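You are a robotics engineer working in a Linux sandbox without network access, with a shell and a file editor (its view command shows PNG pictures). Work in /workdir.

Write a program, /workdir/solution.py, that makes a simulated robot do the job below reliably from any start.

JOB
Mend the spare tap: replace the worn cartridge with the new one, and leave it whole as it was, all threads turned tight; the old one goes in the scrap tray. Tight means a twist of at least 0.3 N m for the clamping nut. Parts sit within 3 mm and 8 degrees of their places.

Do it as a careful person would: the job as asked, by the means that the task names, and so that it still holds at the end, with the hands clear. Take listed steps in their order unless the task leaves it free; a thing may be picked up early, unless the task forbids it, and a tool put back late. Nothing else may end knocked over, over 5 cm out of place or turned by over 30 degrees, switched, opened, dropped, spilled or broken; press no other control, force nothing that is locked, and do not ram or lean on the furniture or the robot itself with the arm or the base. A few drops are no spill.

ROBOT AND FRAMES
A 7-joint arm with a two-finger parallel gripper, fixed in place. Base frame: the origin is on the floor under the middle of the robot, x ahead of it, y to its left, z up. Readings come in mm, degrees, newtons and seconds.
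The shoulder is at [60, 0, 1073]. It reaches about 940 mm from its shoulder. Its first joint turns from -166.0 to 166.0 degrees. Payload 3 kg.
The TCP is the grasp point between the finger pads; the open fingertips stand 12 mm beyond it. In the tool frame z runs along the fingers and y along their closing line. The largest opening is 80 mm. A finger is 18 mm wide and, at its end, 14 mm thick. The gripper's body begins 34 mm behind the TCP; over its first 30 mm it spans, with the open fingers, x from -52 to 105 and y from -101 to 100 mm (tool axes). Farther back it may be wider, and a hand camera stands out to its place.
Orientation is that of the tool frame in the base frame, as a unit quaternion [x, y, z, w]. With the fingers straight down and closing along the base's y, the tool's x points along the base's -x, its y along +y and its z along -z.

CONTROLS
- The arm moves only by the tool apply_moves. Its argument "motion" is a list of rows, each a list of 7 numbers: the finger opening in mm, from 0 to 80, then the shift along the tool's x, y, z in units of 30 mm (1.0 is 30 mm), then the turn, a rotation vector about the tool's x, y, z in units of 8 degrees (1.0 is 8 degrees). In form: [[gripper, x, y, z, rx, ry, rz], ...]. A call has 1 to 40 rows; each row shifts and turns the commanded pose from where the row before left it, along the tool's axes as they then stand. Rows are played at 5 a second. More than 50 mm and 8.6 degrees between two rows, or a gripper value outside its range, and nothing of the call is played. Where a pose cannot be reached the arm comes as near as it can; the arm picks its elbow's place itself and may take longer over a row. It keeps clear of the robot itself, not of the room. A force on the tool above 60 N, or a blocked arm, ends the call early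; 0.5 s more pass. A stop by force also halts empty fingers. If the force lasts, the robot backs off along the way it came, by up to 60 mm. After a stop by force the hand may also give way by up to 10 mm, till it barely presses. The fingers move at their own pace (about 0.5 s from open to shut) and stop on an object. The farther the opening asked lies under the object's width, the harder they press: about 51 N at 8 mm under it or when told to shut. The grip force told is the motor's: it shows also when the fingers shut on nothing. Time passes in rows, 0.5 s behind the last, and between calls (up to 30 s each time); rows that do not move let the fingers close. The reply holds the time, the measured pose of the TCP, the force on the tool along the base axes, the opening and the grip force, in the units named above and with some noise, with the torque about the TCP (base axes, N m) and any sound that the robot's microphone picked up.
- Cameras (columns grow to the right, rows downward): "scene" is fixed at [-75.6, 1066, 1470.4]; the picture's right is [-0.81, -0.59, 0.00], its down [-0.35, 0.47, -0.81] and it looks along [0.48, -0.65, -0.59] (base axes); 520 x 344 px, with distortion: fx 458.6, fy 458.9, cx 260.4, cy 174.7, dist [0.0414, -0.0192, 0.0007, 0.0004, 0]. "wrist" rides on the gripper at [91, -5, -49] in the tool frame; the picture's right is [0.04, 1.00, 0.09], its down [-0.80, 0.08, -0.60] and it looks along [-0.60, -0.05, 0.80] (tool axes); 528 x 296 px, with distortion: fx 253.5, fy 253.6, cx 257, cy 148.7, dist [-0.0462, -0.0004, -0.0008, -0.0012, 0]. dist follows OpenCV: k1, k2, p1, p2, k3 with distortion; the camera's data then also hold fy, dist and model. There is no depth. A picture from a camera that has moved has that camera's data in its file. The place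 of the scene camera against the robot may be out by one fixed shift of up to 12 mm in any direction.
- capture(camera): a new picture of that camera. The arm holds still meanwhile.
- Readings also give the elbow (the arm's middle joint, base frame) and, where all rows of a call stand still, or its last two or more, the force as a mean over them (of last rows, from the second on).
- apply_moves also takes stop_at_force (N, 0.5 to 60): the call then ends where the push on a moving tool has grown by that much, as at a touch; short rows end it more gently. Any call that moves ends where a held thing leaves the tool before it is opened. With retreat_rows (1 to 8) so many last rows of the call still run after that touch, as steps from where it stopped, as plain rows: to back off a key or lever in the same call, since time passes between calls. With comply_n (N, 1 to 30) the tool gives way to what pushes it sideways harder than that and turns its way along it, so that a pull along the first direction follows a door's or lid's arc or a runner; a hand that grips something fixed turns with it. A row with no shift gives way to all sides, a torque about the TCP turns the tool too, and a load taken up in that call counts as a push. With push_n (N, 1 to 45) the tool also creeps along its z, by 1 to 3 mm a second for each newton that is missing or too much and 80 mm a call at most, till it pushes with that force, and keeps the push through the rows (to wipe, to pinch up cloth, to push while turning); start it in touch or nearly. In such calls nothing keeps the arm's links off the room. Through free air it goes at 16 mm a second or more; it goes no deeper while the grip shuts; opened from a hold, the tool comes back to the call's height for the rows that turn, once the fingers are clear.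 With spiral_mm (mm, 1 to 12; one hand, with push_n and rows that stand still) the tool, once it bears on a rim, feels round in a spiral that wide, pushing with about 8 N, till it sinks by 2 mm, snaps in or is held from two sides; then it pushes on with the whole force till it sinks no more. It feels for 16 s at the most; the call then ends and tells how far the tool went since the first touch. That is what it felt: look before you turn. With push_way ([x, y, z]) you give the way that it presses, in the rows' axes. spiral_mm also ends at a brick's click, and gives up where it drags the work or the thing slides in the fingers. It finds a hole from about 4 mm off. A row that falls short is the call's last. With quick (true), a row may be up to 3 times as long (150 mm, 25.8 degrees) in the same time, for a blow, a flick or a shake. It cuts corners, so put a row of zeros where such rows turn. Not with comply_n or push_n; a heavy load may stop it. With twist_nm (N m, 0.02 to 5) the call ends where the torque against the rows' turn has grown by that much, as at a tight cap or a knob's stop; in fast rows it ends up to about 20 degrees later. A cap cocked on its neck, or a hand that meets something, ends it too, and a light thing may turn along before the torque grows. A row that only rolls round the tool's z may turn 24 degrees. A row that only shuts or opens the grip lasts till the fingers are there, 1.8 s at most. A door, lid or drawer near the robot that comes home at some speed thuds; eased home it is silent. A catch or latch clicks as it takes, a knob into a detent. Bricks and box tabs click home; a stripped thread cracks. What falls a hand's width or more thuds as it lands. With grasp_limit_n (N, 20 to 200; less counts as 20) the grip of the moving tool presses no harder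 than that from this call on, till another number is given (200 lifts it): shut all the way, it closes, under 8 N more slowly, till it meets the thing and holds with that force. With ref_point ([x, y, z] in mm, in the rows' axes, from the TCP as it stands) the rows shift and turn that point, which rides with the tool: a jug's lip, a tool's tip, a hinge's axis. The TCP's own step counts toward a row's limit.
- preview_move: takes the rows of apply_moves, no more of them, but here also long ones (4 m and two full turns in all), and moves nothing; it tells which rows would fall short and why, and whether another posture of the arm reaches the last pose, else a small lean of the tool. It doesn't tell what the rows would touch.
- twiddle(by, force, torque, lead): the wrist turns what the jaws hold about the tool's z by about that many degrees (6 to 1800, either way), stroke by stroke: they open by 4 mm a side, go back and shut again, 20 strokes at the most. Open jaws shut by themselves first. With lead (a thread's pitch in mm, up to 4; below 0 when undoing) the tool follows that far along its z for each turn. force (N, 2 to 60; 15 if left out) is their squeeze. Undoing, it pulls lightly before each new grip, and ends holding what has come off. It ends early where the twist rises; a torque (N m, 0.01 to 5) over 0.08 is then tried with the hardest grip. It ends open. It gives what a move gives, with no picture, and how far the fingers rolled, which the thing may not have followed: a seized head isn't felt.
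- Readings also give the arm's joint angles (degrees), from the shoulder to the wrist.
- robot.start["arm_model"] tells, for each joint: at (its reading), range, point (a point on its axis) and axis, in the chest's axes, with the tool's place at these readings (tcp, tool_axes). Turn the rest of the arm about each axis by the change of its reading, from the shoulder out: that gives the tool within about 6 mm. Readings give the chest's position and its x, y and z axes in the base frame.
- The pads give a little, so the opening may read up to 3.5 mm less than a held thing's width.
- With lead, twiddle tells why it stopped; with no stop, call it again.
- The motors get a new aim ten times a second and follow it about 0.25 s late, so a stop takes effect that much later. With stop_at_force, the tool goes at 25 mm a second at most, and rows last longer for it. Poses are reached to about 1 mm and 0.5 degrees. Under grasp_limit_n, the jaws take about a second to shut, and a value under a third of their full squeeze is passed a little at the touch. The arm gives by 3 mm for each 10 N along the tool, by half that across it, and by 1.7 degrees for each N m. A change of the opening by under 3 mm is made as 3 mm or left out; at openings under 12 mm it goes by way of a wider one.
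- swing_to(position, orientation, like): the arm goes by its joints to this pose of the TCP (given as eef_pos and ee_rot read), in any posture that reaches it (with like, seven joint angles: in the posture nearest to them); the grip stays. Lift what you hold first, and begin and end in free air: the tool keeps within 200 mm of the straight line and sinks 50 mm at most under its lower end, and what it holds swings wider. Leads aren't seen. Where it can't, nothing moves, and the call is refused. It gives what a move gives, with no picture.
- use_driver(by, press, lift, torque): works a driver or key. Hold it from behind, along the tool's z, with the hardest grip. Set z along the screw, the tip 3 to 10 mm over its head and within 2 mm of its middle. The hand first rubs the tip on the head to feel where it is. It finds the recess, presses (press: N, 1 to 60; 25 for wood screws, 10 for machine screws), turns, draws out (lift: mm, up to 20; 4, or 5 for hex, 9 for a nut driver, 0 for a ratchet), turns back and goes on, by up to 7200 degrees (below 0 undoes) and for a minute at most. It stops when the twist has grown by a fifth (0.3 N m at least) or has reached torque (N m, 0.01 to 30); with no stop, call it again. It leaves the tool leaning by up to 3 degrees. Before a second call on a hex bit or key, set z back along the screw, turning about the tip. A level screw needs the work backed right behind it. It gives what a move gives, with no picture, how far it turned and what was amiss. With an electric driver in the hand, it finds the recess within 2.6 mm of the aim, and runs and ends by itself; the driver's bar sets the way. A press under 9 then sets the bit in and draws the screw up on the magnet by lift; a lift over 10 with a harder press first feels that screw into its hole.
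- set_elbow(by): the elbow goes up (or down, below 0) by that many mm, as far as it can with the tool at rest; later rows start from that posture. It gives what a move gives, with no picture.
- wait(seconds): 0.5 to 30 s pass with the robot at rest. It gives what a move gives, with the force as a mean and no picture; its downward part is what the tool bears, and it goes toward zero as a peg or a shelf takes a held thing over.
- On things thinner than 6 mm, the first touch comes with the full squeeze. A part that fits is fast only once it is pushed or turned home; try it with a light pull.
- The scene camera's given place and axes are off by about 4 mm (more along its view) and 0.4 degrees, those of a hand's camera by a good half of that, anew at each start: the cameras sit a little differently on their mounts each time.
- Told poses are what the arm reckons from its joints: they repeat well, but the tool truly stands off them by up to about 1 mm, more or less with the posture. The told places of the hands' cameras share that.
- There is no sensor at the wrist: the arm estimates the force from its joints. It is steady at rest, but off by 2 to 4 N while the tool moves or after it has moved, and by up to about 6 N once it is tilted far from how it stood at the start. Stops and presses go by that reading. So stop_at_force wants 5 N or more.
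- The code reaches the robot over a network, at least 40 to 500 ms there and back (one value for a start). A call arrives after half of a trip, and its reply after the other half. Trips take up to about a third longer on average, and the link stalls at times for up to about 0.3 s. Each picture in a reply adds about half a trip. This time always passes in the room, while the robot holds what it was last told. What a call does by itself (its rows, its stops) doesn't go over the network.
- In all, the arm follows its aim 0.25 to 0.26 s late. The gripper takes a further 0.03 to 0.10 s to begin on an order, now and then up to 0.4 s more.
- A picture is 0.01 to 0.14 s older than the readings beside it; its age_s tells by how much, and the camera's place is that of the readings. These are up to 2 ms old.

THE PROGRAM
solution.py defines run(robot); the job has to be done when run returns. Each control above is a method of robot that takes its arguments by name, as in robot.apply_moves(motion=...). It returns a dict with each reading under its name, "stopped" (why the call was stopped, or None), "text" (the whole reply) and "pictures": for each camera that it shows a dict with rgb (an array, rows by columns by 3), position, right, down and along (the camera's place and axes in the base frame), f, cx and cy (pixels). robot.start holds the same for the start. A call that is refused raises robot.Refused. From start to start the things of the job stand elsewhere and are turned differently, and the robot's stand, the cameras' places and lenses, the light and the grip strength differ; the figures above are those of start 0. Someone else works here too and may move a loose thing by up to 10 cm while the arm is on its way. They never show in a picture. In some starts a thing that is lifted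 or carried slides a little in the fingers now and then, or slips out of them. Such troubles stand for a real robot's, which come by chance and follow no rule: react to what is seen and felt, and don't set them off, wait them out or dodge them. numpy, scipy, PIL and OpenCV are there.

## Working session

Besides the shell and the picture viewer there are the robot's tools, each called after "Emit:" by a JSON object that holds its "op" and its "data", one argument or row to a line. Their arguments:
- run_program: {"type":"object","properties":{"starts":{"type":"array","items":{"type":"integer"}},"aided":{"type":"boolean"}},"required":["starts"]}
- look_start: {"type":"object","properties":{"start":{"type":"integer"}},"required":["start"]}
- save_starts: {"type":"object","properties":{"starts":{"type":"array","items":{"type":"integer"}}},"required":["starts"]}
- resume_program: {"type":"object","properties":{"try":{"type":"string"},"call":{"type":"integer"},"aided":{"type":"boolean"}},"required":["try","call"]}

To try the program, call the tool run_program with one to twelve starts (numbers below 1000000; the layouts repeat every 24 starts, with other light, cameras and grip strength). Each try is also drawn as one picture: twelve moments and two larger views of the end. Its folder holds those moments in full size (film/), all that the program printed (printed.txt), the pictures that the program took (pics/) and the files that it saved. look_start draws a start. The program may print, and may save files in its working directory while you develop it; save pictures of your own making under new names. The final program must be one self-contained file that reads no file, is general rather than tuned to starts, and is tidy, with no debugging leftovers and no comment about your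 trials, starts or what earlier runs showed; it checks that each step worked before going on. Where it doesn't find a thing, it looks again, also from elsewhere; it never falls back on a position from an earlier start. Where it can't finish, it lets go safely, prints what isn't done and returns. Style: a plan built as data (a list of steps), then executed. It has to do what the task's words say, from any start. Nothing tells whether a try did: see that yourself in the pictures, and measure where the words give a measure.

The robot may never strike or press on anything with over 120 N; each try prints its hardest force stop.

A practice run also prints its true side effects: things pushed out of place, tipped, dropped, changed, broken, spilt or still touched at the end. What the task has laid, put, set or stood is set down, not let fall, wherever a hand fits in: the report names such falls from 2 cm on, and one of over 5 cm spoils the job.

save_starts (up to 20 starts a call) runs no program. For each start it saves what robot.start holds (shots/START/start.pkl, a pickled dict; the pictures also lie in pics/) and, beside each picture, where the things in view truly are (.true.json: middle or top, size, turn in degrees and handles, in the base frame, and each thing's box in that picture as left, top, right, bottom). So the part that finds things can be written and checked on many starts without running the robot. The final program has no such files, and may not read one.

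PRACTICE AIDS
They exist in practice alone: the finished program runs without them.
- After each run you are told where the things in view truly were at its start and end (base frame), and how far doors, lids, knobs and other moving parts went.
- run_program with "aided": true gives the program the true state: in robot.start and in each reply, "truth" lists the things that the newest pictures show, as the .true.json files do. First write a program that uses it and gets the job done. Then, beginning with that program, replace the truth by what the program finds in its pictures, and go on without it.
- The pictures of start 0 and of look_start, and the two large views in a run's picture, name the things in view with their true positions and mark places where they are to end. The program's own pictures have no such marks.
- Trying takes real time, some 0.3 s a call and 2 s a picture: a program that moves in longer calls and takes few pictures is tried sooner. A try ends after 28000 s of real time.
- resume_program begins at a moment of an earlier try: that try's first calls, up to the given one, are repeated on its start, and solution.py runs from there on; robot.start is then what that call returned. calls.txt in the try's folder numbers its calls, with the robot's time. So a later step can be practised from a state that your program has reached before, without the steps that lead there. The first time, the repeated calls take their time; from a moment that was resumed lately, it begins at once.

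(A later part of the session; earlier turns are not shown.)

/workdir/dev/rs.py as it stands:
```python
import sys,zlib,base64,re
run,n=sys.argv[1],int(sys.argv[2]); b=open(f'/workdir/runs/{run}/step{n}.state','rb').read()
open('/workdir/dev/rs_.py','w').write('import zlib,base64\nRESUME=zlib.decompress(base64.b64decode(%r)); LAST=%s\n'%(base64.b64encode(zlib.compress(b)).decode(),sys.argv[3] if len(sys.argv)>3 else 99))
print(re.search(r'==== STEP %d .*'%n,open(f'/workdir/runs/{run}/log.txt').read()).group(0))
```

```bash
cd /workdir/dev; cat src/80_job.py; cat dbg.py rs.py rs_.py h8.py h9.py sm.sh dv.py
```

```text
# ---------------------------------------------------------------- the steps of the repair

class Fitter(Worker):
    """Each step can be begun again from wherever trouble has left things."""

    HOME = 1.2          # how far over its seat a part still counts as home
    TIGHT = 0.36        # N m: the least twist read on the nut that counts as tight
    AIMED_TWIST = 0.6   # N m

    def __init__(self, robot):
        super().__init__(robot)
        self.felt = {}      # how far over its nominal height each part was first felt

    def tap_guesses(self):
        """Where the tap may be, as the scene camera sees it; failing that, as the hand's camera does from above."""
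        yield from likely_taps([View(self.robot.capture(camera="scene")["pictures"]["scene"])])
        for heading in (60.0, 15.0, 105.0, -30.0, -75.0):
            start, high = heading_of(self.arm.pose.origin - SHOULDER), SHOULDER + UP * 70.0
            self.arm.move(replace(self.arm.pose, origin=at_height(self.arm.pose.origin, high[2])),
                          *(Pose(high + 420.0 * toward(way), hand_down(way + 180.0))
                            for way in np.linspace(start, heading, 5)))
            yield from likely_taps([self.picture()])

    def find_tap(self):
        """Finds the tap, the table's height, the wrist camera's true place and the loose things."""
        for guess in self.tap_guesses():
            self.bench, self.camera_error = Bench(guess, 1.0), np.zeros(6)
            views = self.look_round()
            poses = [guess.spun(angle) for angle in span(8.0, 2.0)]
            tap = best_near(views[2:5], TAP, 1.0, poses, grid(span(36.0, 4.0), span(36.0, 4.0), span(24.0, 4.0)))[0]
            self.fit_board(views, tap, 5.0)
            if match(views, TAP, self.bench.size, self.bench.tap) > SURE:
                break
        else:
            self.bench = None
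            raise Trouble("the tap is nowhere to be seen")
        self.take_stock(views)
        self.fit_board(views, self.bench.tap.shifted(UP * (self.feel_table() - self.bench.table)), 0.02)
        self.take_stock(views)

    def feel_table(self):
        self.arm.opening = 0.0
        for spot, swing in product(self.bench.free_spots(None), (0.0, 45.0, 90.0)):
            hand = Pose(spot + UP * (FINGERTIP + 5.0), hand_down(self.bench.tap.heading + swing))
            if in_reach(hand) and self.has_room(column(hand), 20.0):
                self.travel(hand.shifted(UP * 70.0))
                if self.looks_bare(spot) and self.arm.touch(95.0):
                    table = self.arm.height - FINGERTIP
                    self.arm.rise(60.0)
                    return table
        raise Trouble("the table was not felt")

    def fit_board(self, views, tap, height_spread):
        def arrange(numbers):
            for view in views:
                view.remount(self.camera_error + numbers[:6])
            pose = Pose.upright(tap.origin + numbers[6:9], tap.heading + numbers[9])
            return [(view, BOARD, pose, 1.0 + numbers[10]) for view in views]

        spread = [2.5, 2.5, 3.0, 0.3, 0.3, 0.3, 5.0, 5.0, height_spread, 3.0, 0.04]
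        numbers = fit_lines(arrange, spread, (8.0, 6.0, 4.0, 3.0, 2.0, 1.5, 1.5))
        self.bench = Bench(*arrange(numbers)[0][2:])
        self.camera_error = self.camera_error + numbers[:6]

    def over(self, foot, height, swing=0.0):
        """The hand on the tap's axis, that far over the foot of a part."""
        tap = self.bench.tap
        middle = wrist_middle(tap.origin)
        heading = middle + np.clip(wrap(tap.heading - middle) + swing, -130.0, 130.0)
        return Pose(at_height(tap.origin, foot.origin[2] + height), hand_down(heading))

    def seat_of(self, kind):
        """Where a part belongs, by the heights felt in taking the tap apart; the nut may not have sat tight then."""
        datum = self.felt.get(kind if kind in (HANDLE, DOME) else WORN, self.felt.get(DOME, 0.0))
        return self.bench.tap.shifted(UP * (SEATS.get(kind, SEATS[WORN]) * self.bench.size + datum))

    def standing_proud(self, kind):
        """How far a part on the tap is over its seat."""
        pose = self.arm.pose @ self.grip if kind is self.held else self.bench.places[kind]
        return pose.origin[2] - self.seat_of(kind).origin[2]

    def feel(self, kind, press=0.0):
        """Feels from above how far a part on the tap is over its seat; it may first press on it with some force."""
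        seat = self.seat_of(kind)
        self.arm.opening, top = np.array(kind.top) * self.bench.size + [0.0, FINGERTIP]
        hand = self.over(seat, top + kind.entry + 12.0)
        self.travel(hand)
        self.arm.trim(hand)
        self.arm.touch(kind.entry + 22.0)
        if press and self.arm.height - top - seat.origin[2] > -2.5:
            self.arm.work(-25.0, press)
        proud = self.arm.height - top - seat.origin[2]
        self.arm.rise(30.0)
        if proud < (-2.0 if kind is NUT and kind in self.felt else -5.0):
            del self.bench.places[kind]
            raise Trouble(f"the {kind.name} is not on the tap")
        self.bench.places[kind] = seat.shifted(UP * proud)
        return proud

    def hold_of(self, kind):
        return kind.holds[0].point[2] * self.bench.size, kind.holds[0].width * self.bench.size

    def grip_mounted(self, kind, swing=0.0):
        """Grips a part on the tap; returns how far the grip shows the tap's axis to be off."""
        height, width = self.hold_of(kind)
        hand = self.over(self.bench.places[kind], height, swing)
        self.arm.opening = width + self.PLAY
        self.travel(backed(hand, 45.0))
        self.arm.close_in(hand)
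        before = self.arm.force
        self.close_on(kind, width, hand.origin)
        closing = self.arm.pose.axes[:, 1] * [1.0, 1.0, 0.0]
        return closing * (closing @ (self.arm.pose.origin - hand.origin + GIVE * (self.arm.force - before)))

    def find_axis(self, kind):
        """Centres the tap's axis by gripping a round part from two sides."""
        for swing in (90.0, 0.0):
            self.bench.tap = self.bench.tap.shifted(self.grip_mounted(kind, swing))
            self.let_go()

    def regrip_nut(self, way):
        """Opens, rolls back as far as the wrist goes and grips the nut again."""
        height, width = self.hold_of(NUT)
        if self.held:
            self.open_up()
        self.arm.roll(self.arm.roll_left(-way))
        point = self.over(self.bench.places[NUT], height).origin
        self.arm.trim(Pose(point, hand_down(facing(self.arm.pose))))
        self.close_on(NUT, width, point)

    def turn_nut(self, way, step, **options):
        """One stroke; tells whether the twist ended it."""
        before = self.arm.wound
        stopped = self.arm.roll(self.arm.roll_left(way), step, **options)
        sunk = min(PITCH * (before - self.arm.wound) / 360.0, self.standing_proud(NUT) + 0.5)
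        self.bench.places[NUT] = self.bench.places[NUT].shifted(-UP * sunk)
        return stopped

    def unscrew_nut(self):
        """Turns the nut till it follows a light pull."""
        for _ in range(12):
            self.turn_nut(-1, 16.0)
            if self.arm.work(3.0, 9.0, 4.5):
                return
            self.regrip_nut(-1)
        raise Trouble("the nut does not come off")

    def pull_off(self, kind):
        """Gets a part off the tap and into the fingers."""
        self.feel(kind)
        if kind in SEATS:
            self.felt.setdefault(kind, self.bench.places[kind].origin[2] - self.bench.table - SEATS[kind] * self.bench.size)
        self.grip_mounted(kind, {HANDLE: 180.0, NUT: -90.0}.get(kind, 0.0))
        if kind is NUT:
            self.unscrew_nut()
        clear = self.arm.pose.shifted(UP * (kind.entry + 18.0))
        if not self.arm.work(16.0, 50.0):
            raise Trouble(f"the {kind.name} is stuck")
        self.arm.move(clear, step=6.0)

    def take_off(self, kind):
        """Takes a part off the tap and leaves it at a known place on the table."""
        if self.bench.mounted(kind) and not self.held:
            self.pull_off(kind)
        if self.held:
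            self.park()
        else:
            self.locate(kind)

    def in_tray(self, kind):
        """Finds the tray; tells whether the part lies in it."""
        bench, views = self.bench, self.locate(TRAY)
        spots = [] if bench.mounted(kind) else blobs(views, kind, cells_round(bench.places[TRAY], 70.0))
        return any(bench.under(TRAY, spot, 10.0) for spot in spots)

    def scrap(self, kind):
        """Takes a part off the tap and sets it down in the scrap tray."""
        for _ in range(4):
            if not self.held and self.in_tray(kind):
                return
            if self.bench.mounted(kind) and not self.held:
                self.pull_off(kind)
            elif not self.held:
                self.locate(kind)
                self.take_somehow(kind)
            if self.held and not self.set_down(self.bench.places[TRAY].origin, self.best_lean(kind, self.grip)[1]):
                self.park()
        raise Trouble(f"the {kind.name} is not in the tray")

    def offer_up(self, kind):
        """Fetches a part, from the tap too if it sits there amiss, and lowers it on the tap as far as it slides."""
        if self.bench.mounted(kind) and not self.held:
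            self.pull_off(kind)
        seat = self.seat_of(kind)
        self.fetch(kind, seat)
        hand = (seat @ self.grip.inverse()).shifted(UP * (kind.entry * self.bench.size + 5.0))
        self.travel(hand.shifted(UP * 20.0))
        self.arm.close_in(hand, 0.5)
        self.arm.touch(kind.entry + 12.0)
        if self.standing_proud(kind) > kind.snug:
            self.arm.stay(push_n=10.0, spiral_mm=3.0)
            self.arm.stay(6, push_n=2.0)
        if self.standing_proud(kind) > kind.snug:
            self.arm.rise(kind.entry + 10.0, 5.0)
            raise Trouble(f"the {kind.name} does not go on")

    def point_lever(self):
        """Looks where the lever points, and turns it to the tap's front within the handle's play on the stem."""
        bench = self.bench
        views = [self.look(bench.tap.world([45.0, 0.0, 148.0]), bench.tap.heading + swing, 190.0) for swing in (-50.0, 50.0)]
        poses = [self.seat_of(HANDLE).spun(angle) for angle in span(12.0, 1.0)]
        pose = best_near(views, HANDLE, bench.size, poses, grid([0.0], [0.0], span(2.0, 1.0)))[0]
        astray = wrap(refine(views, HANDLE, bench.size, pose, [0.5, 0.5, 1.0, 0.5, 0.5, 3.0]).heading - bench.tap.heading)
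        if abs(astray) > 2.0:
            self.grip_mounted(HANDLE, 180.0)
            self.arm.roll(astray, 0.5, twist_nm=0.4)
            self.let_go()

    def press_on(self, kind):
        self.offer_up(kind)
        self.arm.work(-24.0, 30.0 if kind is NEW else 9.0)     # the cartridge is held till its rib is in the slot
        self.let_go()
        if kind is HANDLE:
            self.point_lever()
        if all(self.feel(kind, press) > self.HOME for press in (46.0, 50.0)):
            raise Trouble(f"the {kind.name} is not home")

    def nip_up(self, idle):
        """Turns the nut on by small steps till it bears the twist aimed at; returns the twist that it bore."""
        self.regrip_nut(1)
        twists = [0.0] * 3
        while len(twists) < 30 and sorted(twists)[-3] < self.AIMED_TWIST:
            self.arm.roll(1.5 if twists[-1] < self.AIMED_TWIST else 0.5)
            twists.append(self.arm.twist - idle)
        self.open_up()
        return sorted(twists)[-3]

    def screw_on(self, kind):
        self.offer_up(kind)
        self.bench.places[kind] = self.arm.pose @ self.grip
        idle, twist = [], 0.0
        while twist < self.TIGHT and len(idle) < 10:
            self.regrip_nut(1)
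            self.arm.rise(-2.5)
            stiff = self.turn_nut(1, 12.0, twist_nm=0.4)
            self.open_up()
            idle.append(self.arm.twist)
            if stiff or len(idle) > 6:
                twist = self.nip_up(np.mean(idle))
        self.arm.rise(65.0)
        if twist < self.TIGHT or self.feel(kind) > self.HOME:
            raise Trouble("the nut is not tight on its seat")
        print(f"the nut bore a twist of {twist:.2f} N m")

    def stand_clear(self):
        if self.bench:
            self.travel(self.over(self.bench.tap, 290.0))

    def recover(self):
        """Gets the hand free after trouble, and notes what has become of the part that it held."""
        kind, bench = self.held, self.bench
        self.arm.stay(3)
        if kind in (NEW, WORN) and 5.0 < self.arm.width < self.SLIPPED * self.held_width:    # caught again by its stem
            self.grip, self.held_width = self.grip @ Pose.upright(UP * -17.0), self.arm.width
        if kind:
            pose = self.arm.pose @ self.grip
            if self.arm.width < self.SLIPPED * self.held_width:
                self.open_up()
                bench.places[kind] = (self.seat_of(kind) if bench.off_axis(pose) < 60.0
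                                      else bench.resting(kind, turn(UP * pose.heading), pose.origin))
                self.arm.move(backed(self.arm.pose), step=12.0)
            elif bench.off_axis(pose) < 15.0 and self.standing_proud(kind) < kind.snug:
                self.let_go()
            else:       # it is set down somewhere else next time
                bench.margin[np.linalg.norm((bench.cells - pose.origin)[..., :2], axis=2) < 40.0] *= 0.4
        self.arm.rise(30.0, 8.0)


# ---------------------------------------------------------------- the plan

ATTEMPTS = 6
PLAN = [
    ("find the tap and the loose things", Fitter.find_tap),
    ("pull the handle off and put it aside", Fitter.take_off, HANDLE),
    ("find the tap's axis", Fitter.find_axis, DOME),
    ("pull the dome off and put it aside", Fitter.take_off, DOME),
    ("unscrew the nut and put it aside", Fitter.take_off, NUT),
    ("put the worn cartridge in the scrap tray", Fitter.scrap, WORN),
    ("press the new cartridge in", Fitter.press_on, NEW),
    ("screw the nut tight", Fitter.screw_on, NUT),
    ("press the dome on", Fitter.press_on, DOME),
    ("press the handle on", Fitter.press_on, HANDLE),
    ("take the hand away", Fitter.stand_clear),
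]
RETREAT = [
    ("get the hand free", Fitter.recover),
    ("set down what is held", Fitter.park),
    ("take the hand away", Fitter.stand_clear),
]


def carry_out(fitter, title, action, *arguments):
    """Does one step, beginning it again after trouble; tells whether it got done."""
    for attempt in range(ATTEMPTS):
        try:
            if attempt:
                fitter.recover()
            action(fitter, *arguments)
            return True
        except Trouble as trouble:
            print(f"{title}: {trouble}")
    return False


def run(robot):
    fitter = Fitter(robot)
    for number, step in enumerate(PLAN):
        if not carry_out(fitter, *step):
            for last_step in RETREAT:
                carry_out(fitter, *last_step)
            print("not done:", "; ".join(title for title, *_ in PLAN[number:]))
< truncated lines 324-437 >
...QryLYcSf9+m7xPWdtf3SfphH1lvcLj/Ct1Na8J58juxn/u19OrfCwR4v9rbtUYxFe+Rji4OyTMEhGQsO51zAjvPxaxje9IIiDXotV45gf1+yNFaBwYBiYuL1p0yTMPzLvJw4YQzE1zCrf6MvrWDOOmhl6GPU0FkIvFIpRUTklxIwUELB+TdDwyuddP3jGsmlZtevXZEnnhm2eIZXSZ0a/ZpPT3ijBy8um2FNJnwU26xZfNzF+Rze07VqW5lgshKZb/bxm7IrwubLzeXY4Im+zFm1TN35K6fRY6HSTLBYYI6X3rQA7l4U//9XGEmMN5W1RY88UT+KqtgTQMvE0oe9j89vd8beaq7Y2A/GxPab3CNpD30Qb5XU/rp3zm6756t/nu/0Bf5worxDZITFCzRuZ7YaO+H/Mboleg9I3T3NewVqpf0R368wfu1w1sKtij3FtQMYl+XoaTI6KJ7sMRHvjI/APkb5xlm0UMKTMQX1V09Fog8Xf3mu9Y7dCdm5WqXiAYh11sWrj52g4LgJYrPLr7FzjKscZK7jO7H2BbL87nByG/W/fssV0BB7k/Lj7kWIci9U+/vNcimu9Jz0i97VShyaQcizyuFgsb3xJ+M19j7VfV+psVT0Gm+JjE1Owx5Fg+PUUUoBe87KgQTj4QjNxh6ernLm4KZvToFDMEI5Ow16SzfnSjgvP12U+xz7LcTD1sIWlGwUsnvZkRmJHJ/G+GqbcYUbLzMqR1iHIV8o8qbJUd1Kdgpdq7Dnz8a+bvF5xxDd1Fw8KSSpfcz7Gf6bBpy6Hu2LffDEfe0GOSHKtcK3d5IQd3ua3VV0rHIF5PDXn0SFNz7HRqtSGJvtLzc+keIgsc12nuvjWAPVjguIcFLwXPfpUvk98Uh38yxORTYKOjb9OZZ6SXswz0TnfZzJIx8vHhKhiMe+bnyqo0J30j4dsHbqsgR++H4oPhLwyTMWu9YK/UAO8/R7W9beklgWcUxWrAuAfn9TfMqo50kcD/vuCoejz2cpTGF6yEJK9Jy/M+9w670MnZk4x0S1ux32i6yh4F8rFRb88ANEtZzKPw9XYC9IJrztGcpCZvv/nogxEIgP3r40UTqeRJUw5sTT9piXyqbonf9FAm7t50wWn4Xe+uC4YXOZBL0Ji2EToiTyKO6lv+eiiPB+Mr6t7zR2LcVvzARCKW7yWWiIKkf+5fw01e2epPguLbehYv+/f/nl4wsOcycSPDsY8iT57BbrRc7FmJJQtBpo2n2Bewrfg3WnDlEQrSJSF0cff7954+fFi6t16FvXnwjUf/qsccVOru+1SAhve26dpRIIvLtIbJNC8oknEkI554Pwz554PMq8Y0kFGruexb6BvtlyWt+uyVIKPu17NTP7UnIbX/4PrYTIqG6utcy8Ax24ccqUvE8JDT4FElOz2LvyP8ZcZGVhFY5348+R5OREwG3XjTPEtAxon71ay12Db3IzR+/0t1UsMjfQzgF+YzobnLxMAFDVp1q40HYr0yxDsr20t0kfPaPy0vsDq3Navqd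BEx3OT8Y3pqK98hZKt2jle6mFMVEhyzsXT764ykNBHDozRsOfceeuJdP61oVAUvZWwVtDqfheR+NZL49yYRgt8EWngk72FKgG+UjngZDt3e/W0hkQq7pkn42LwfkZ9LZ1MVjmdAI22Z+fXJEbuTckrk7mAnv5e14ptyckXOqMz/beTKBc3XyurGPLsgblx7YG+/ABLlFtTsGndyQB3/gy7tozgTDqaFDr967I99c1/mj2ZAJ/v08bk/tPJAPp5w0/LiXCdmPVGOaBzyRn7M3u7x4JxPqa+yzb1t7Iz+supploxITBi6klFf1+iBfwtNnri/DBNaHVu9Nr/oivz+YX+khxgSBXVNehzz8kIdV2y9JFWDC+hvkrwNy/sgVE9c7XuNmgupGUUJ3HPvYsdHbz/5RoHe+kl+7JAD5eeUywakfFFgK6Z7TdA1EfnSxl9eKLxR4JvfJqEsHIV/ap9Cq8p6CaFb/G9tGsLdWTIsf6aEgPWTxbqVLwcijiJqQ4A4KCr+eeyzvGIJ8q2Vo5+lmCqodlc1k14Ui/7Jl58Zb9RS0vnn4Tuod9ovsf+N6KyjoMTrmJVEQhtyyp6l3vpiCTy3TcyK24chXlCeoiOVRsLCTyRAWj0D+KE4nRfMkBUurxPhX9GOPM+MesU2kQFL2xlm+c5HIt29q3xUXQ4Fyvp4Mt1UU8sl/admFQRTsFRyo4hCJRn75hfHEAw8KzJICNFneYLcpFdQbsafAlYX78fzpGOTC0a8LOM0p2LXzWVnEpljkT01yf8kYUqDzM8f3VxJ2hswxk/17KTCqdFIN+YRdY0HiynF1Csw9FRZm9sch/975nj1FkQJ7md/3/EuxXykqsi6XpuD4+2ZqkiseuUO4W02HKAX+eScOerthFzHatHRyBQUR5pYCXx5i75L65rKcmwKGwIY37jIJyJlzFXeV/5GQ2jGRP0pih6cBq0x/kJCdWO/k/BH77AVVv6DPJJzfS8h92MdAfi3416PsdySU/DOatCvC7nKgYV3daxIq60VqBzgI5GKSMRFvnpJQHzQSYe2E/eXMnhe/H5DwQLFiT+8D7CmPODaL1pPQ/jl8sbkUiVw7/yGxq4KEl8X7nr6Mxz7vnzRgU0zCgD3/ycPvsVfpHlSLPUfCqOhb8649FPLjovzpFzJJmHxdJG50Afvaqe6x+0wSfmX6DrezMJH3tJzaM0zvRTbDnWX6dtjTc81zFwWRwMPN6dt2F7uuz5rv0h50NzV3btORSET+T3vggJ49CWIxZ+cfRGOvXXXhkvtREqTVXe7tGcDu9dXxT9JBEhR+KFJ3dyUh33Bf2uyqNgnbK+YNduVh78sev/Z0Bwl7PFpX3F7AnuVxdfGEAgn60hk9262TkR8AHzt+aRJM3lnl197GziakfEtJlATrc9JOW9ekIK8fn1l+eAUJTkenNlaFY/drvHk8kIsE7xUNEwq92GVPhj849f/PD39K1pTvSMV7xHWX6M0ZupuYxhGbcrCf1mAJ6vlEAFNbdE/pHHaj5Q+e/hoiIPPvR04Z8zTkEzeUBWXuM4Fp5pimwGYPfauvr3fxT4Ni5g9PvTomXNVKK5KOdUBuc6yuxf0aEzq33GoQ++uIXEg5Qjz5EhNmRIafC0Y6I2/n1Ay5mssE4cXLPvP8dkHOeMvS+TSdCerfd7Cxh7oh16h4IDtBMsFm0Gn17x/uyL8zyDj+KCbEPzmhOBXggbzMYn+vUgATim/W645NeSJ32MKrctidCY8vjtgM+ngjX83+LDnQlgnfTvAHv/rqg7zzdcbwqSNM4G7Ma/1Y44ucedV0180DTFizVcXkfaAf8t1xK7N79jBhc1lbf7+KP/KfR3q//VJjwm5JG/c309ivyeXprtnCBOPs7zMvKgOQO/+zLdBYT3cib2Jsp28gcrEX634dE2FCYLw4b7tCEPIXJSPGMfxMIOdunH74DXtKVElZAScTznjvl3pQHoxc28SD/T59XywbHrjW6BmC/Lf0FusP0xQ0WAaq128KRV41P1nNMU5BRyd3a80n7O6dN/ikBykY0jlvXFkahlyyKNhF9yUF0w1b+6+6hSPvCdtx1+0JBRwqj91KZCKQnzBcWJl0jwLhUtuZix+x60rd9b1ykwJZiR8x54sikf+djXvUXk6B+qkknrNOUchr2/eu+3aRAgMeydPZUtHIvS4sjliWS4FNXM26zPfY1wc/fq6YToHvrP611AsxyPv0U+VNSLqbVCfP7VWMRX5S4hAREEl301S9w/0T2PVnVgxk+dPddJWQhQnsbI9eqta60d3keujbHcM45Lfyzpx4bUPByLo11TuvYffztxqbM6XgW/9I2C2+eOSyuuJ7RA5QMHumYreaF/ahNe9ydtLnL4tpxKKaduynJy9OW6tRwL1M54my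fAJywxaXA9GbKVjxmD+jIhk7Z+7GS+elKBAh3ppt+Yz9jveXhabVFKyHYtGr+gzkgdrXj7xfRoH8vO/7jWXY5Vf5X2PnpEC1dmfJZW4C+YcvWxdvWCBB04/Te4M79rP3Zm11puluku9SudiG3SS7vs51jIRDo2d/ScqSyLk9opYnDpBgUehyN5/Cfm83HC97QYLDMSVCdBR7qCD7gyePSfBYtaCfq0MhVxxvWfO1iYTA5638q4qxj95hBi69SUJUWsarU4uYyPMzDzxVKCeB3G99TsAZu5nrUmnjiySc4JBxyGjGzqfRFe2fQ3fT3SmZZesTkbfwZ70+eYKEC+ENX1MSsEeOmCnWEHQ3baNuLPmAXaV+deKrCBJuTBqHMbWSkH9O63s360d30xXR3ZyF2Asdz6uvdiOhxWWUg8GajNxyu8NJdRsSOtZWPWa1x76cb8MXK1MSXvdFpsc0YW97N7o3Sp+EodO6Zn8kUpDH1pbl5QMJ4yYrRCNisKsle/28q0rCNF//u7kB7N9sFY3eyZMw33b5crBmKt4jW79fZqPvHxwMf6+ZPOzHuGtZ1q8mgXf3LhX/P9iFBkIt9i0jQfj34l8T1mnIa2LHzvtP0ufb3lGzw0L2kHhSuN26NQ08j1yZO/mRCQ2KK7z1TzogXy/nbVzTx4Qh0V3EnuVOyN/+VSx71c0EDm63c9tPOCM/+fw721wbE2R/ZN5Q4HNFrl9Sa7WavpcYvLvzWDrZDTlbVFi1eg0TfJ+OvRPjPo78lrEGn/UVJmTdEvglSHkg95X+5xx1gQl1RZr8vIu8kMvO32vMP82E3gx3GfYEb+SDzxgrm1KZ8E9TXyKKxRd59iVd33cJTFheM1gWehe7YdiSR2zhTJDaFKQaGO2HfJHh07XrfZmw7cKS+z67/JHfWZcevs+FCborCw56LGAPnDV57mLNBIvUbW9cbgcgl28XkmeaMMGD/YmTQ3gg8g8FPYxSPSZEhdlNHtsRhDw36Gz/Y00mnJj4EWExh91E30b1y1YmXHBOXnzkZjBybom1J/g2MeHGW8mTh4JDkDd9/zC6ZS0Tmo1rxQ22hSIPbSuGQyuZ8OrhgTLdGewKee45fnxMGNv1bpv2jTDko37y05nsTPh9I/iepn848nydCf3qXxTwyvEeVFeKQG62puriywkKxAsu9GybxM43Gbjwc4QCRWE1J6Xrkcibm9WOrOqjQCulfULeOwp5ZM7v8h3dFJiyOUTIbo5GruJ9h9OqjQKX0FnO9V+wf9KKtY1spCD0W0qmxJUY5IUrtevyqinYp7z8BN+2WOQWXxYtv1tGgeHXt6bJWdj577W5DxVQcLSkWIR7BnvbqeT7rKcpsHP0GyIPxyGPPW64RiqVAndxjWKOG9jVdi8P3JtAd9MbTs/4FfHIvwm8aHcOo7spq0uJxR978Vj2BsqH7iajc7NRXdiP3bGILnGmIHWJ6515xQTkgpmirx9ZUZDdopQQlo693WVQ4bMxBedjF/RmJ7An7Cxk8upRULLz4dIgIwbynfzO7zZrUlD5M+PF9DXs08My6kZbKaivtM71XUogL731KdNXjoL7njJ237yw26eVf86QpKBdZnqD51Psqxx9994QpuDF+4bP4/Q59593qqnkveClYCCPqnRNwU7x/vzxg42Cj+YmISOfsWu+qzNc+YvuJgGxXY70nv/Pf9ZEXN4+QcJcxyjbuzLs5UmaLJYjJLAmVbXZLGEid7JltYh4S8KSfVFpfe7YRbc2V57rIkGARc/U8hH251zUksaHJIjeXiHSI5uIPLl/v+PgHRI2BPcPHmFi16ribWCppjtQqaTo+Sj23+QzwXVlJKh98fcw1k1CXmmV6aVdQAJc3qX0rBi7m+KRVqdsEvY7cM0acCYjl1y0SoKk3y8TsecNj52xv37TG3KZ7lKrnrx4vRbsadfyOttC6W466abXuj4FuU6C3cZP3iR4Gaos3cvA/ueoVDyPMwnB3H+f3/uAvUb+Y6+8FQkxzW05u7VT8R5hLVUxNCaBGXPS9k4h9vWvPFJ8dEnIULfZsJMtDe+Rsi0j6btIyP0h+7nOHnvEwfxNjeKJUKLsIREiaw+qfNEBh0VOgPI6e8agYCK0i2erehc7IP/0U6qfhScRJpfcO+i83gn5hScft61jTQTB2c9O1oXOyC0KStO0Z5mw/YNw5GFJV+T8QZ6jTl+ZYP1sz0n9fDfkbfsVgPzAhNjbnmV7RI8jjxGfPnP5DRMuXT59b3uuB3LV79VTbc+Y0Hbyfo/CKi/k3x6G6H9qYcKXmK8T0tneyIvOqV/kaWACl2oK+7Ilvsit/f7My1cxQeTq2hNLHmEX1GkyNSxhgvy6myKcTD/kT0QSyn3ymaB5xqCYVdcfecLEPs6MLCYcWvpe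6c+iAOTqzVy2VUl0NzFC7sw1Y58+8+Tm81i6m37z7p9JCERe6pXG/yOY7ibfwhcTWkHI7bSM3YW9mHD6o5rdZ9Zg5KtWCt5Xc2RCqfXTzx+bsD/7/ErEwoIJt7sdQt7HhCAnm3ICwo2Y8FRvjm1AMxS55inr9rP7mDDYmJr25g/2H+4SG+7sZMLUVimRlw1hyMs130cNKDGB/UpdUWdEOHIngaJX/2SYILTWUKldPQK56JirwlpxJsic/tDw8Bf25w1yTC1BJuzgC9N7UBeJPCnj65AjfY7oJyx90RgShVzLpWIHwUI/P78u2tarRiP/pR6QWfyTAm+fHZ9rfmCvWKb6+eEXCmJHOoIrq2OQuw3PaY+/p+DRZuW4VztikUvcun1uyRsKuscWdExzsL9Kjf6x6RkFby8+5O2ew57msMfwYAsFwzaZ3Ubmcch11Dgue9+m4OvqY2ee3sT+h+fhvxOVFPx8IWNzYGU88uqhRPPKyxT8OzEt9SgYu2eNQWV3HgVcB+6M67zCLpW0bMnMSQqWczKvN29LQN5r0+0glER30z2TIK1T2DNVTt1WjaVAKlJsZ9MM9v1c5oLmwXQ3qY2xaJoykLP2i3iFeVKwbbqq9fYN7HWV/S25DhRolkel7BAgkPuQBeIN5hTouumZ3PTHLmPlGNJvSMEhKYFV27qxDyhId/7dS4HFQH9/lRKJPJtjXFZyJwUOOSUXFTOwH3xzJW6PEgXHTQPcr01i57jm3esgQ0HgMk0F+UMU8oZ4JRWGGAWRj7l+lF7HHnB0JrlIgAKSeF4vs4yJXE7+5nArNwX0TSu2yBv7e5bwXWP/6G6ad9OR6sCe81Ijm/snCQW1KrwXNiciNy77903uC91Nfn+7xFOxc8Xc1zV4T0KV/KPT575gbzpMFHj10N00evKYiEES8hBZvV9pHSQ0F9pInbmCfcufJSYVzXQ3Hds4LsSTjPxj19OyrnoSXq2auXbyOPa84nT27xUkDD5vDFz+GLtpxGFrwcskjKUlqp/YmIKc95BwzbY8Eqb2m7LwJWJ/sP4N39GTJPzmkGhNGsMe8eusS2giCexN48lceql4j3TY3M2JobspotqYvIz9U+HaVbeDSBBSjVnJsTgN75GQYd8+DxLEp/b3x7lg1xIxvcn9vyLuLKqJKw4DOCIaBVs2BQuCVUFRtlaoxaXkT5MylEVAZBFo2QyEXRMgCIJEJTODIYAOVaJFg1RFUVGwjUINVbSHogL2YFUUORUKuLEoigqhE2nv3Jc58/vuPNw7Z87M9zI+JFz6dLBPvjYKeiS9Zp4p9PP+wsTAlkNC1xyzyZKL0chrrt7je68mQfst14T8cjNy/oFDvyU7krC0N9U+7wIP+cLkCLMiaxI82uVckVMc8jtui4U15iQk/XotLOUcH7nMpLel3ZCE4qohAc8xAfk3T49bvWSRUFdqXhB+OhH5uCohZ66agLtid0WAbTLyOsr+jua/kOPJW5WeVSnIE+OHHIKfEGBgf6vviPEW5Etca/HMbgIWH40RHrrN+H2jjO6yOwQ4f/JWvb9kK/K9fS6r628Q4F4kK9jnJ0D+bcP7kgdXCAiZYWVSpC9ErlVy+cmEkoCE7IuKgluMK3lizsKzBGwfXm8vKUxDnrqGewh+IkAW16MUe6cjX6rPGo06SMCRh9u4OXoZyLseN/vsKiHgfIB+W+YfjJcqpccqcbo3NVeGpZEi5D6FvpPXcujexF7Tl+qRiVwn2iikT0j3pgutgkTWNuQNqzpqZiXQvcmWp469zrhQ78DsFZEE6FW8I6Pzs5Cv6A6N9goiwGJ+8bzvudnI/66zqE/yJsBRZq3YNH078jKy21j2NQFuOvV2gVcY9/v+aNJZFwICsvyUfuIc5LOcYq+1ORDAG+rleEMuchVrueWIFQGi2OxWbJJx0YOnGcbm9HfwA4MwzuUdyB3OnWl1NiTAZ3mA8LBrHvJ/8rfaBLEICOqxWG1RzviPoc5i0QQOEYf71fIJxjc6vrl34CUO/NDapvnfiZHP0bm08tIADlvn5Rb80MD41bvb93Q+wiGrzcNv7oKdyLNOs3vGO3DYtcfYZG824yt3an9leQMHqXtXp34n4wNB10rZV3AonValKFyzC7nClngRqcShvEEYpydnPETLC9t5BofjIld78i3jBh0fHTlaiUPNytkvZ27ajfz3qraxJjkOF5//qdytZDw3d5//P8V0bzpRnqs9Px/5qoCgkywch5aYeG6eiPHnyz6ZvjyH7k2WzrrqO4xXjneGeQpxeHhP3Zq9SoI8vL28LjGe7k1Uc+nbUsaNj0V9VBiBw6AvFSYaZbwlyyr2TCAOY7oRi0Y34sh3+vZdbqX71bTry/sEdYyvtjppOuyGg674VfWQMYF8eCxpi5EL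DsbrVIIUIeMnbjo2OzngsOAN6fLsNuORFSOLAq1wsDq/UR2/kkRuKrqQlWGGg0Pywqa+EsZveWX+ud+Afl/aPCF5w4xLPl1rd3EmDvC4zvexXwHyr0Yndt8fl4BH+Y55UTWMv2pufPh+hO5Nmzw7u/T3IK8u37XKYkACoXPnKcJTGY8Ruhe5PqJ7U+uj2Pu3GDf3mN0f0SGBpIKTdiEOUuS3F9wAcQvdm75JH+koZLxgWFZW8ZsEcrVAGfCccbfr/iNXf6F7U71ubrt3IfIx+Vyv3tMSKM7o4PhWM16T+tfRmZUSKPv8yOybejLkcVz5+DK5BCqeJbR6JjJOpVHR6aWG2lofhnRaLJVD2UhnJKemp6RRfNZ3lA0GwbGawccadW7Q46YW1ujZ+GE6j441M1TyfHzfw/2vMVX/uJ+HyRALUz1+x1GHl7RrZmDsQTqzTejHVLU+CSaWvhkY+9Titt5IN/JDrPpZEdXzhqemL7p7+tThwIMYu3/oLrfNuIrHwyl/6ZyYqGSeICqCJxCkCih+ED/ESyuf4ofi1AbKxmua10z6xJTkfOa69pwIomfAs4YKicz2GbvHc8v7CWsTqLNpM33fWcw2XdQUbB7YzK4WrAv8JThMpVm6VIfPS9pMrZfqao4RovjNaXwKgy9qnTRDqhMniN/y3zaw/37Jsk1r0sJUisga1/HePAzcF3Yrz31R/P82sAcnjxlYjj7BVAKntZecBrIwVV6lta5aUD21TsEyF7znVw6mGpwc4GYaOGLs4Oiqy8HiOVNx3vGktJ9fn8dUQS3hkR9r22nmKRXB1dOntkEnlpeUprk7/CV8Kwnlzzfkm3JmaZEDe2IM/2JTEno36MSOSU5uqP29qBslzihpNHMzktWPoWQdc02jv1GisGsqSU9Pd/gXcvUjBg==')); LAST=6
from dv import *
run='031_start14'; b=state(run,9).bench; fs=sorted(glob.glob(f'/workdir/runs/{run}/*_locate.pkl')); n=Loader(open(f'/workdir/runs/{run}/step9.state','rb')).load()['n']
W=[load(f) for f in fs if int(f.split('/')[-1][:3])>n][:4]; p=b.places[HANDLE]
m,p=b.recognise(W,HANDLE,HANDLE.middle(p,b.size)); print(m,p.origin,p.heading,p.tilt)
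for v in W:
    pts,n=v.lines_of(HANDLE.shape,p,b.size); a=v.agreement(p.world(pts*b.size),n); r=p.world(along_ring(12,15,6)[:,:3])
    print(a.mean(),v.likeness(r,None).mean(),np.median(v.read(v.tint,r),axis=0),v.faint**.5)
sheet([overlay(v,[(HANDLE.shape,p,b.size)][:i%2],half=80,sc=2,at=p.world([30,0,15])) for i,v in enumerate(W)],4)
from dv import *
import os
for run in sorted(os.listdir('../runs')):
    if run[:3] not in('023','025','031'): continue
    fs=sorted(glob.glob(f'/workdir/runs/{run}/*_locate.pkl'))[:24]
    if not fs: continue
    G=[pickle.load(open(f,'rb'))['pic']['rgb'][60:180,190:330] for f in fs]
    print(run[4:],'med %3.0f'%np.median(G),'sat',' '.join('%.1f'%np.mean([(g.min(axis=2)>248).mean() for g in G[i:i+4]]) for i in range(0,len(G),4)),end=' | ')
fs=sorted(glob.glob('/workdir/runs/031_start14/*_locate.pkl'))
sheet([pickle.load(open(fs[i],'rb'))['pic']['rgb'] for i in (17,22)],2)
#!/bin/sh
# short summary of runs
for d in /workdir/runs/$1_start*; do echo "## ${d##*/}"; grep -E "< locate|< find_axis|HELD|> unwind|> locate|> grip_mounted handle" $d/log.txt | awk '/> locate/{n=$3;next} /unwind/{u++;next} /grip_mounted/{g++;next} {if($1=="HELD"){if($NF>2)print;next}; sub(/cpu.*/,""); sub(/< locate +TRUE-est/,n); sub(/< find_axis.*TRUE-est/,"axis"); sub(/ tilt 0/,""); gsub(/ +/," "); printf "%s; ",$0} END{print "unwinds",u,"handle grips",g}'; awk '/> offer_up/{n=$3;f=1} /  proud/&&f{printf "%s %s; ",n,$2;f=0} /< feel/{s=s" "$3} /spir=/{printf "SPIRAL "} END{print "feels",s}' $d/log.txt; done
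import glob,pickle,json,sys,time
for _f in sorted(glob.glob('/workdir/dev/src/*.py')): exec(compile(open(_f).read(),_f,'exec'))
def load(f):
    d=pickle.load(open(f,'rb')); v=View(d['pic']); v.hand=Pose(d['p'],d['R']); [v.cover(v.hand.world(b.corners)) for b in hand_boxes(round(d.get('w',80)))[:4]]; v.remount(d.get('error',np.zeros(6))); v.clear=d.get('clear',v.clear); v.d=d; v.truth=d['truth']; v.name=f; return v
def views(run,tag): return [load(f) for f in sorted(glob.glob(f'/workdir/runs/{run}/[0-9]*[0-9]_{tag}.pkl'))]
def truth(s):
    T={}
    for c in('scene','wrist'):
        for t in json.load(open(f'/workdir/shots/{s}/pics/000_{c}.true.json'))['things']: T.setdefault(t['name'],{}).update(t)
    return T
def tap_truth(s):
    T=truth(s); tz=(T['scrap tray']['top'][2]-3.8+T['new cartridge']['foot_top_z'][0])/2
    return Pose.upright(at_height(T['dome cover']['centre'],tz),T['dome cover']['yaw']-90),(T['mixer handle']['size'][1]+T['mixer handle']['foot_top_z'][1]-tz)/(112.5+159.6)
def overlay(v,items,half=60,sc=3,at=None):
    c=np.nan_to_num(v.project(items[0][1].world([0,0,12]) if at is None else at)); M=np.array([[sc,0,sc*(half-c[0])],[0,sc,sc*(half-c[1])]])
    im=cv2.warpAffine(v.rgb,M,(2*half*sc,)*2,flags=cv2.INTER_CUBIC); im=np.clip(im*min(2,130/(1+np.median(v.grey))),0,255).astype(np.uint8)
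    for sh,pose,size in items:
        p,n=v.lines_of(sh,pose,size)
        for q in v.project(pose.world(p*size)): cv2.circle(im,tuple(np.int32((M@np.r_[q,1])*8)),7,(0,255,0),-1,cv2.LINE_AA,3)
    return im
def sheet(ims,cols,f='/tmp/a.png'):
    ims=list(ims)
    while len(ims)%cols: ims.append(ims[0]*0)
    cv2.imwrite(f,np.vstack([np.hstack(ims[i:i+cols]) for i in range(0,len(ims),cols)])[:,:,::-1])
np.set_printoptions(precision=2,suppress=True,linewidth=180)
def new_sets(first='018',name='new cartridge'):
    import os
    for r in sorted(os.listdir('../runs')):
        if r<first: continue
        V=views(r,'locate'); n=3 if r<'021' else 4
        for i in range(0,len(V)-n+1,n):
            W=V[i:i+n]; t=next((v.truth[name] for v in W if name in v.truth),None)
            if not t: continue
            size=W[0].d['tap'][2]; p=Pose.upright(at_height(np.array(t['centre'])-1.1*toward(t['yaw']-90),W[0].d['tap'][0][2]),t['yaw']-90)
            if max(np.linalg.norm(v.project(p.world([0,0,24]))-[257,118]) for v in W)>30: continue
            b=Bench(Pose.upright(*W[0].d['tap'][:2]),size); b.places={}
            yield r,i,[b.shade(v,p.origin+UP*24) for v in W],p,size,t,b
KINDS={k.name:k for k in (TAP,TRAY,HANDLE,DOME,NUT,NEW,WORN)}
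class Loader(pickle.Unpickler):
    def persistent_load(s,i): return KINDS[i[1]] if i[0]=='K' else Pose(np.array(i[1]),np.array(i[2]))
def state(run,n):
    d=Loader(open(f'/workdir/runs/{run}/step{n}.state','rb')).load()
    f=Fitter.__new__(Fitter); f.__dict__.update(d['f']); f.bench=Bench.__new__(Bench); f.bench.__dict__.update(d['b']); return f
def plan_view(b,V=None,sc=3):
    im=np.dstack([np.clip(b.margin*3+40*(b.margin>0),0,255)]*3) if V is None else np.dstack([mean_over(V,b.cells,lambda v:v.read(v.rgb[...,c],b.cells)) for c in range(3)])
    im=cv2.resize(im.astype(np.uint8),None,fx=sc,fy=sc,interpolation=cv2.INTER_NEAREST)
    if V is None:
        for q in (b.tap.local(b.obstacles())-b.tap.local(b.cells[0,0]))/CELL*sc: cv2.circle(im,(int(q[1]),int(q[0])),0,(255,0,0))
    return im
```

```bash
cd /workdir/dev; cat dbg.py; cat rs.py; tail -5 src/80_job.py; python h8.py
```

```text
# ---- development hooks
import pickle, time, functools, traceback
LOG=open('log.txt','w'); TRUTH={}; N=[0]; STACK=[]; KEEP=True
np.set_printoptions(precision=1,suppress=True,linewidth=200)
def log(*a): print(*a,file=LOG,flush=True)
_print=print
def print(*a,**k):
    _print(*a,**k)
    if 'file' not in k: _print('PRINT',*a,file=LOG,flush=True); keep_state()
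_call=Arm.call
def _logged(self,control,**kw):
    try: return _call(self,control,**kw)
    finally:
        o=self.reply; N[0]+=1
        keys=('clock','eef_pos','ee_rot','force:','torque','width','grip_force','joint','elbow','chest','mean','stops so')
        ex=[l[:110].replace('the force on the tool changed by as much as was asked','force').split('; the comm')[0] for l in o['text'].split('\n') if not l.startswith(keys)]
        log('    #%d'%N[0],*[f'{k[:4]}={len(v) if k=="motion" else v}' for k,v in kw.items()],'t%.0f'%o['clock'],o['eef_pos'],'h%.0f q%.0f j%.0f l%.0f'%(facing(self.pose),self.wound,o['joint angles'][2],180-self.pose.tilt),'F',np.round(self.force).astype(int).tolist(),'Tz',o['torque'][2],'w',o['width'],round(o['grip_force']),*ex)
Arm.call=_logged
NAMES={'handle':'mixer handle','dome':'dome cover','nut':'clamping nut'}
def true_pose(kind,size):
    t=TRUTH.get(NAMES.get(kind.name,kind.name))
    if not t: return None,None
    off={'handle':34.9*size,'new cartridge':1.1,'worn cartridge':1.1}.get(kind.name,0); H={'handle':35.5,'dome':24.9,'nut':13.4,'scrap tray':21/size}.get(kind.name,59.5)*size
    return Pose.upright(at_height(np.array(t['centre'])-off*toward(t['yaw']-90),(t['centre'][2]+sum(t['foot_top_z']))/3-H/2),t['yaw']-90),t['tilt']
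def show(v):
    if isinstance(v,Kind): return v.name
    if isinstance(v,Pose): return '%s h%.1f t%.0f'%(v.origin,v.heading,v.tilt)
    if isinstance(v,Grasp): return 'G(%s f%.0f room %.0f)'%(show(v.hand),facing(v.hand),v.room)
    if isinstance(v,(list,tuple)): return '' if v and isinstance(v[0],View) else '('+', '.join(map(show,v[:3]))+')'
    if isinstance(v,float): return '%.2f'%v
    return str(v)
def trace(cls,name,after=None):
    f=getattr(cls,name,None)
    if f is None: return
    @functools.wraps(f)
    def g(self,*a,**k):
        STACK.append(name); t=time.process_time()
        if cls is not Bench: log('>',name,*map(show,a))
        try: r=f(self,*a,**k)
        finally: STACK.pop()
        if r is not None or after: log('<',name,show(a[1]) if cls is Bench else '',show(r),after(self,a,r) if after else '','cpu%.0f'%(time.process_time()-t))
        return r
    setattr(cls,name,g)
    for i,s in enumerate(PLAN):
        if s[1] is f: PLAN[i]=(s[0],g,*s[2:])
def versus(w,kind,pose):
    p,t=true_pose(kind,w.bench.size)
    return '' if p is None else 'TRUE-est %s yaw %.1f tilt %s'%(p.origin-pose.origin,wrap(p.heading-pose.heading),t)
class Spy:
    def __init__(s,r): s.r=r
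    def __getattr__(s,n): return getattr(s.r,n)
    def capture(s,**k):
        s.last=s.r.capture(**k); N[0]+=1; s.seen={}
        for t in s.last.pop('truth',None) or []: s.seen.setdefault(t['name'],{}).update(t)
        TRUTH.update(s.seen); return s.last
    def preview_move(s,**k):
        N[0]+=1; o=s.r.preview_move(**k); log('    #%d preview'%N[0],o['text'][:200]); return o
_picture=Worker.picture
def picture(self):
    v=_picture(self)
    if KEEP: pickle.dump(dict(pic=self.robot.last['pictures']['wrist'],truth=self.robot.seen,p=self.arm.pose.origin,R=self.arm.pose.axes,w=self.arm.width,error=self.camera_error,clear=v.clear,tap=(self.bench.tap.origin,self.bench.tap.heading,self.bench.size),places={k.name:(p.origin,p.axes) for k,p in self.bench.places.items()},held=self.held and (self.held.name,self.grip.origin,self.grip.axes)),open('%03d_%s.pkl'%(N[0],STACK[-1] if STACK else 'x'),'wb'))
    if self.held and self.robot.seen: log('  HELD',self.held.name,versus(self,self.held,self.arm.pose@self.grip))
    return v
Worker.picture=picture
for n in 'tip_over unwind point_lever pull_off nip_up offer_up take take_somehow still_there looks_bare look_round grip_mounted recover in_tray feel'.split(): trace(Fitter,n)
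trace(Fitter,'locate',lambda w,a,r:versus(w,a[0],w.bench.places[a[0]])+(' key %.2f'%with_key(r,w.bench.places[NEW],w.bench.size)[0] if a[0] is NEW else ''))
trace(Fitter,'find_axis',lambda w,a,r:versus(w,DOME,w.bench.tap.shifted(UP*97*w.bench.size)))
trace(Fitter,'fit_board',lambda w,a,r:'%s %s size %.3f cam %s'%(show(w.bench.tap),versus(w,DOME,w.bench.places[DOME]),w.bench.size,w.camera_error))
trace(Bench,'recognise')
_proud=Fitter.standing_proud
def _p(self,kind):
    r=_proud(self,kind); log('  proud %.1f'%r); return r
Fitter.standing_proud=_p

KINDS={k.name:k for k in (TAP,TRAY,HANDLE,DOME,NUT,NEW,WORN)}
import io
class Saver(pickle.Pickler):
    def persistent_id(s,o):
        if isinstance(o,Kind): return ('K',o.name)
        if isinstance(o,Pose): return ('P',o.origin.tolist(),o.axes.tolist())
class Loader(pickle.Unpickler):
    def persistent_load(s,i): return KINDS[i[1]] if i[0]=='K' else Pose(np.array(i[1]),np.array(i[2]))
RESUME=None; LAST=99; FIT=[]
def keep_state():
    f=FIT[-1]
    if f.bench: Saver(open('step%d.state'%(1000+N[0]),'wb')).dump(dict(n=N[0],b=f.bench.__dict__,f={k:v for k,v in f.__dict__.items() if k not in('robot','arm','bench')}))
_carry=carry_out
def carry_out(f,title,*a):
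    global RESUME
    FIT.append(f)
    number=next((i for i,s in enumerate(PLAN) if s[0]==title),50)
    if RESUME:
        d=Loader(io.BytesIO(RESUME)).load()
        if number<d['number']: return True
        RESUME=None; f.__dict__.update(d['f']); f.bench=Bench.__new__(Bench); f.bench.leaflet=d['b']['clutter']; f.bench.__dict__.update(d['b']); f.arm.opening=d['o']; N[0]=d['n']
    if LAST<number<50: return True
    log('==== STEP',number,title,'call',N[0])
    if f.bench: Saver(open('step%d.state'%number,'wb')).dump(dict(number=number,n=N[0],o=f.arm.opening,b=f.bench.__dict__,f={k:v for k,v in f.__dict__.items() if k not in('robot','arm','bench')}))
    return _carry(f,title,*a)
_run=run
def run(robot):
    try: _run(Spy(robot))
    except Exception: log(traceback.format_exc()); _print(traceback.format_exc()[-150:])
    log('CPU',time.process_time())
import sys,zlib,base64,re
run,n=sys.argv[1],int(sys.argv[2]); b=open(f'/workdir/runs/{run}/step{n}.state','rb').read()
open('/workdir/dev/rs_.py','w').write('import zlib,base64\nRESUME=zlib.decompress(base64.b64decode(%r)); LAST=%s\n'%(base64.b64encode(zlib.compress(b)).decode(),sys.argv[3] if len(sys.argv)>3 else 99))
print(re.search(r'==== STEP %d .*'%n,open(f'/workdir/runs/{run}/log.txt').read()).group(0))
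            for last_step in RETREAT:
                carry_out(fitter, *last_step)
            print("not done:", "; ".join(title for title, *_ in PLAN[number:]))
            return
    print("the tap is mended")
0.3498737836526256 [148.41 525.86 742.91] -134.1726642435013 3.7215130446689415e-06
0.49691157061005986 1.0 [ 0.02 -0.08] 0.012
0.3674791883112839 1.0 [ 0.04 -0.05] 0.012
0.3664911529031651 1.0 [ 0. -0.] 0.012
0.44232694261675953 1.0 [ 0.01 -0.02] 0.012
```

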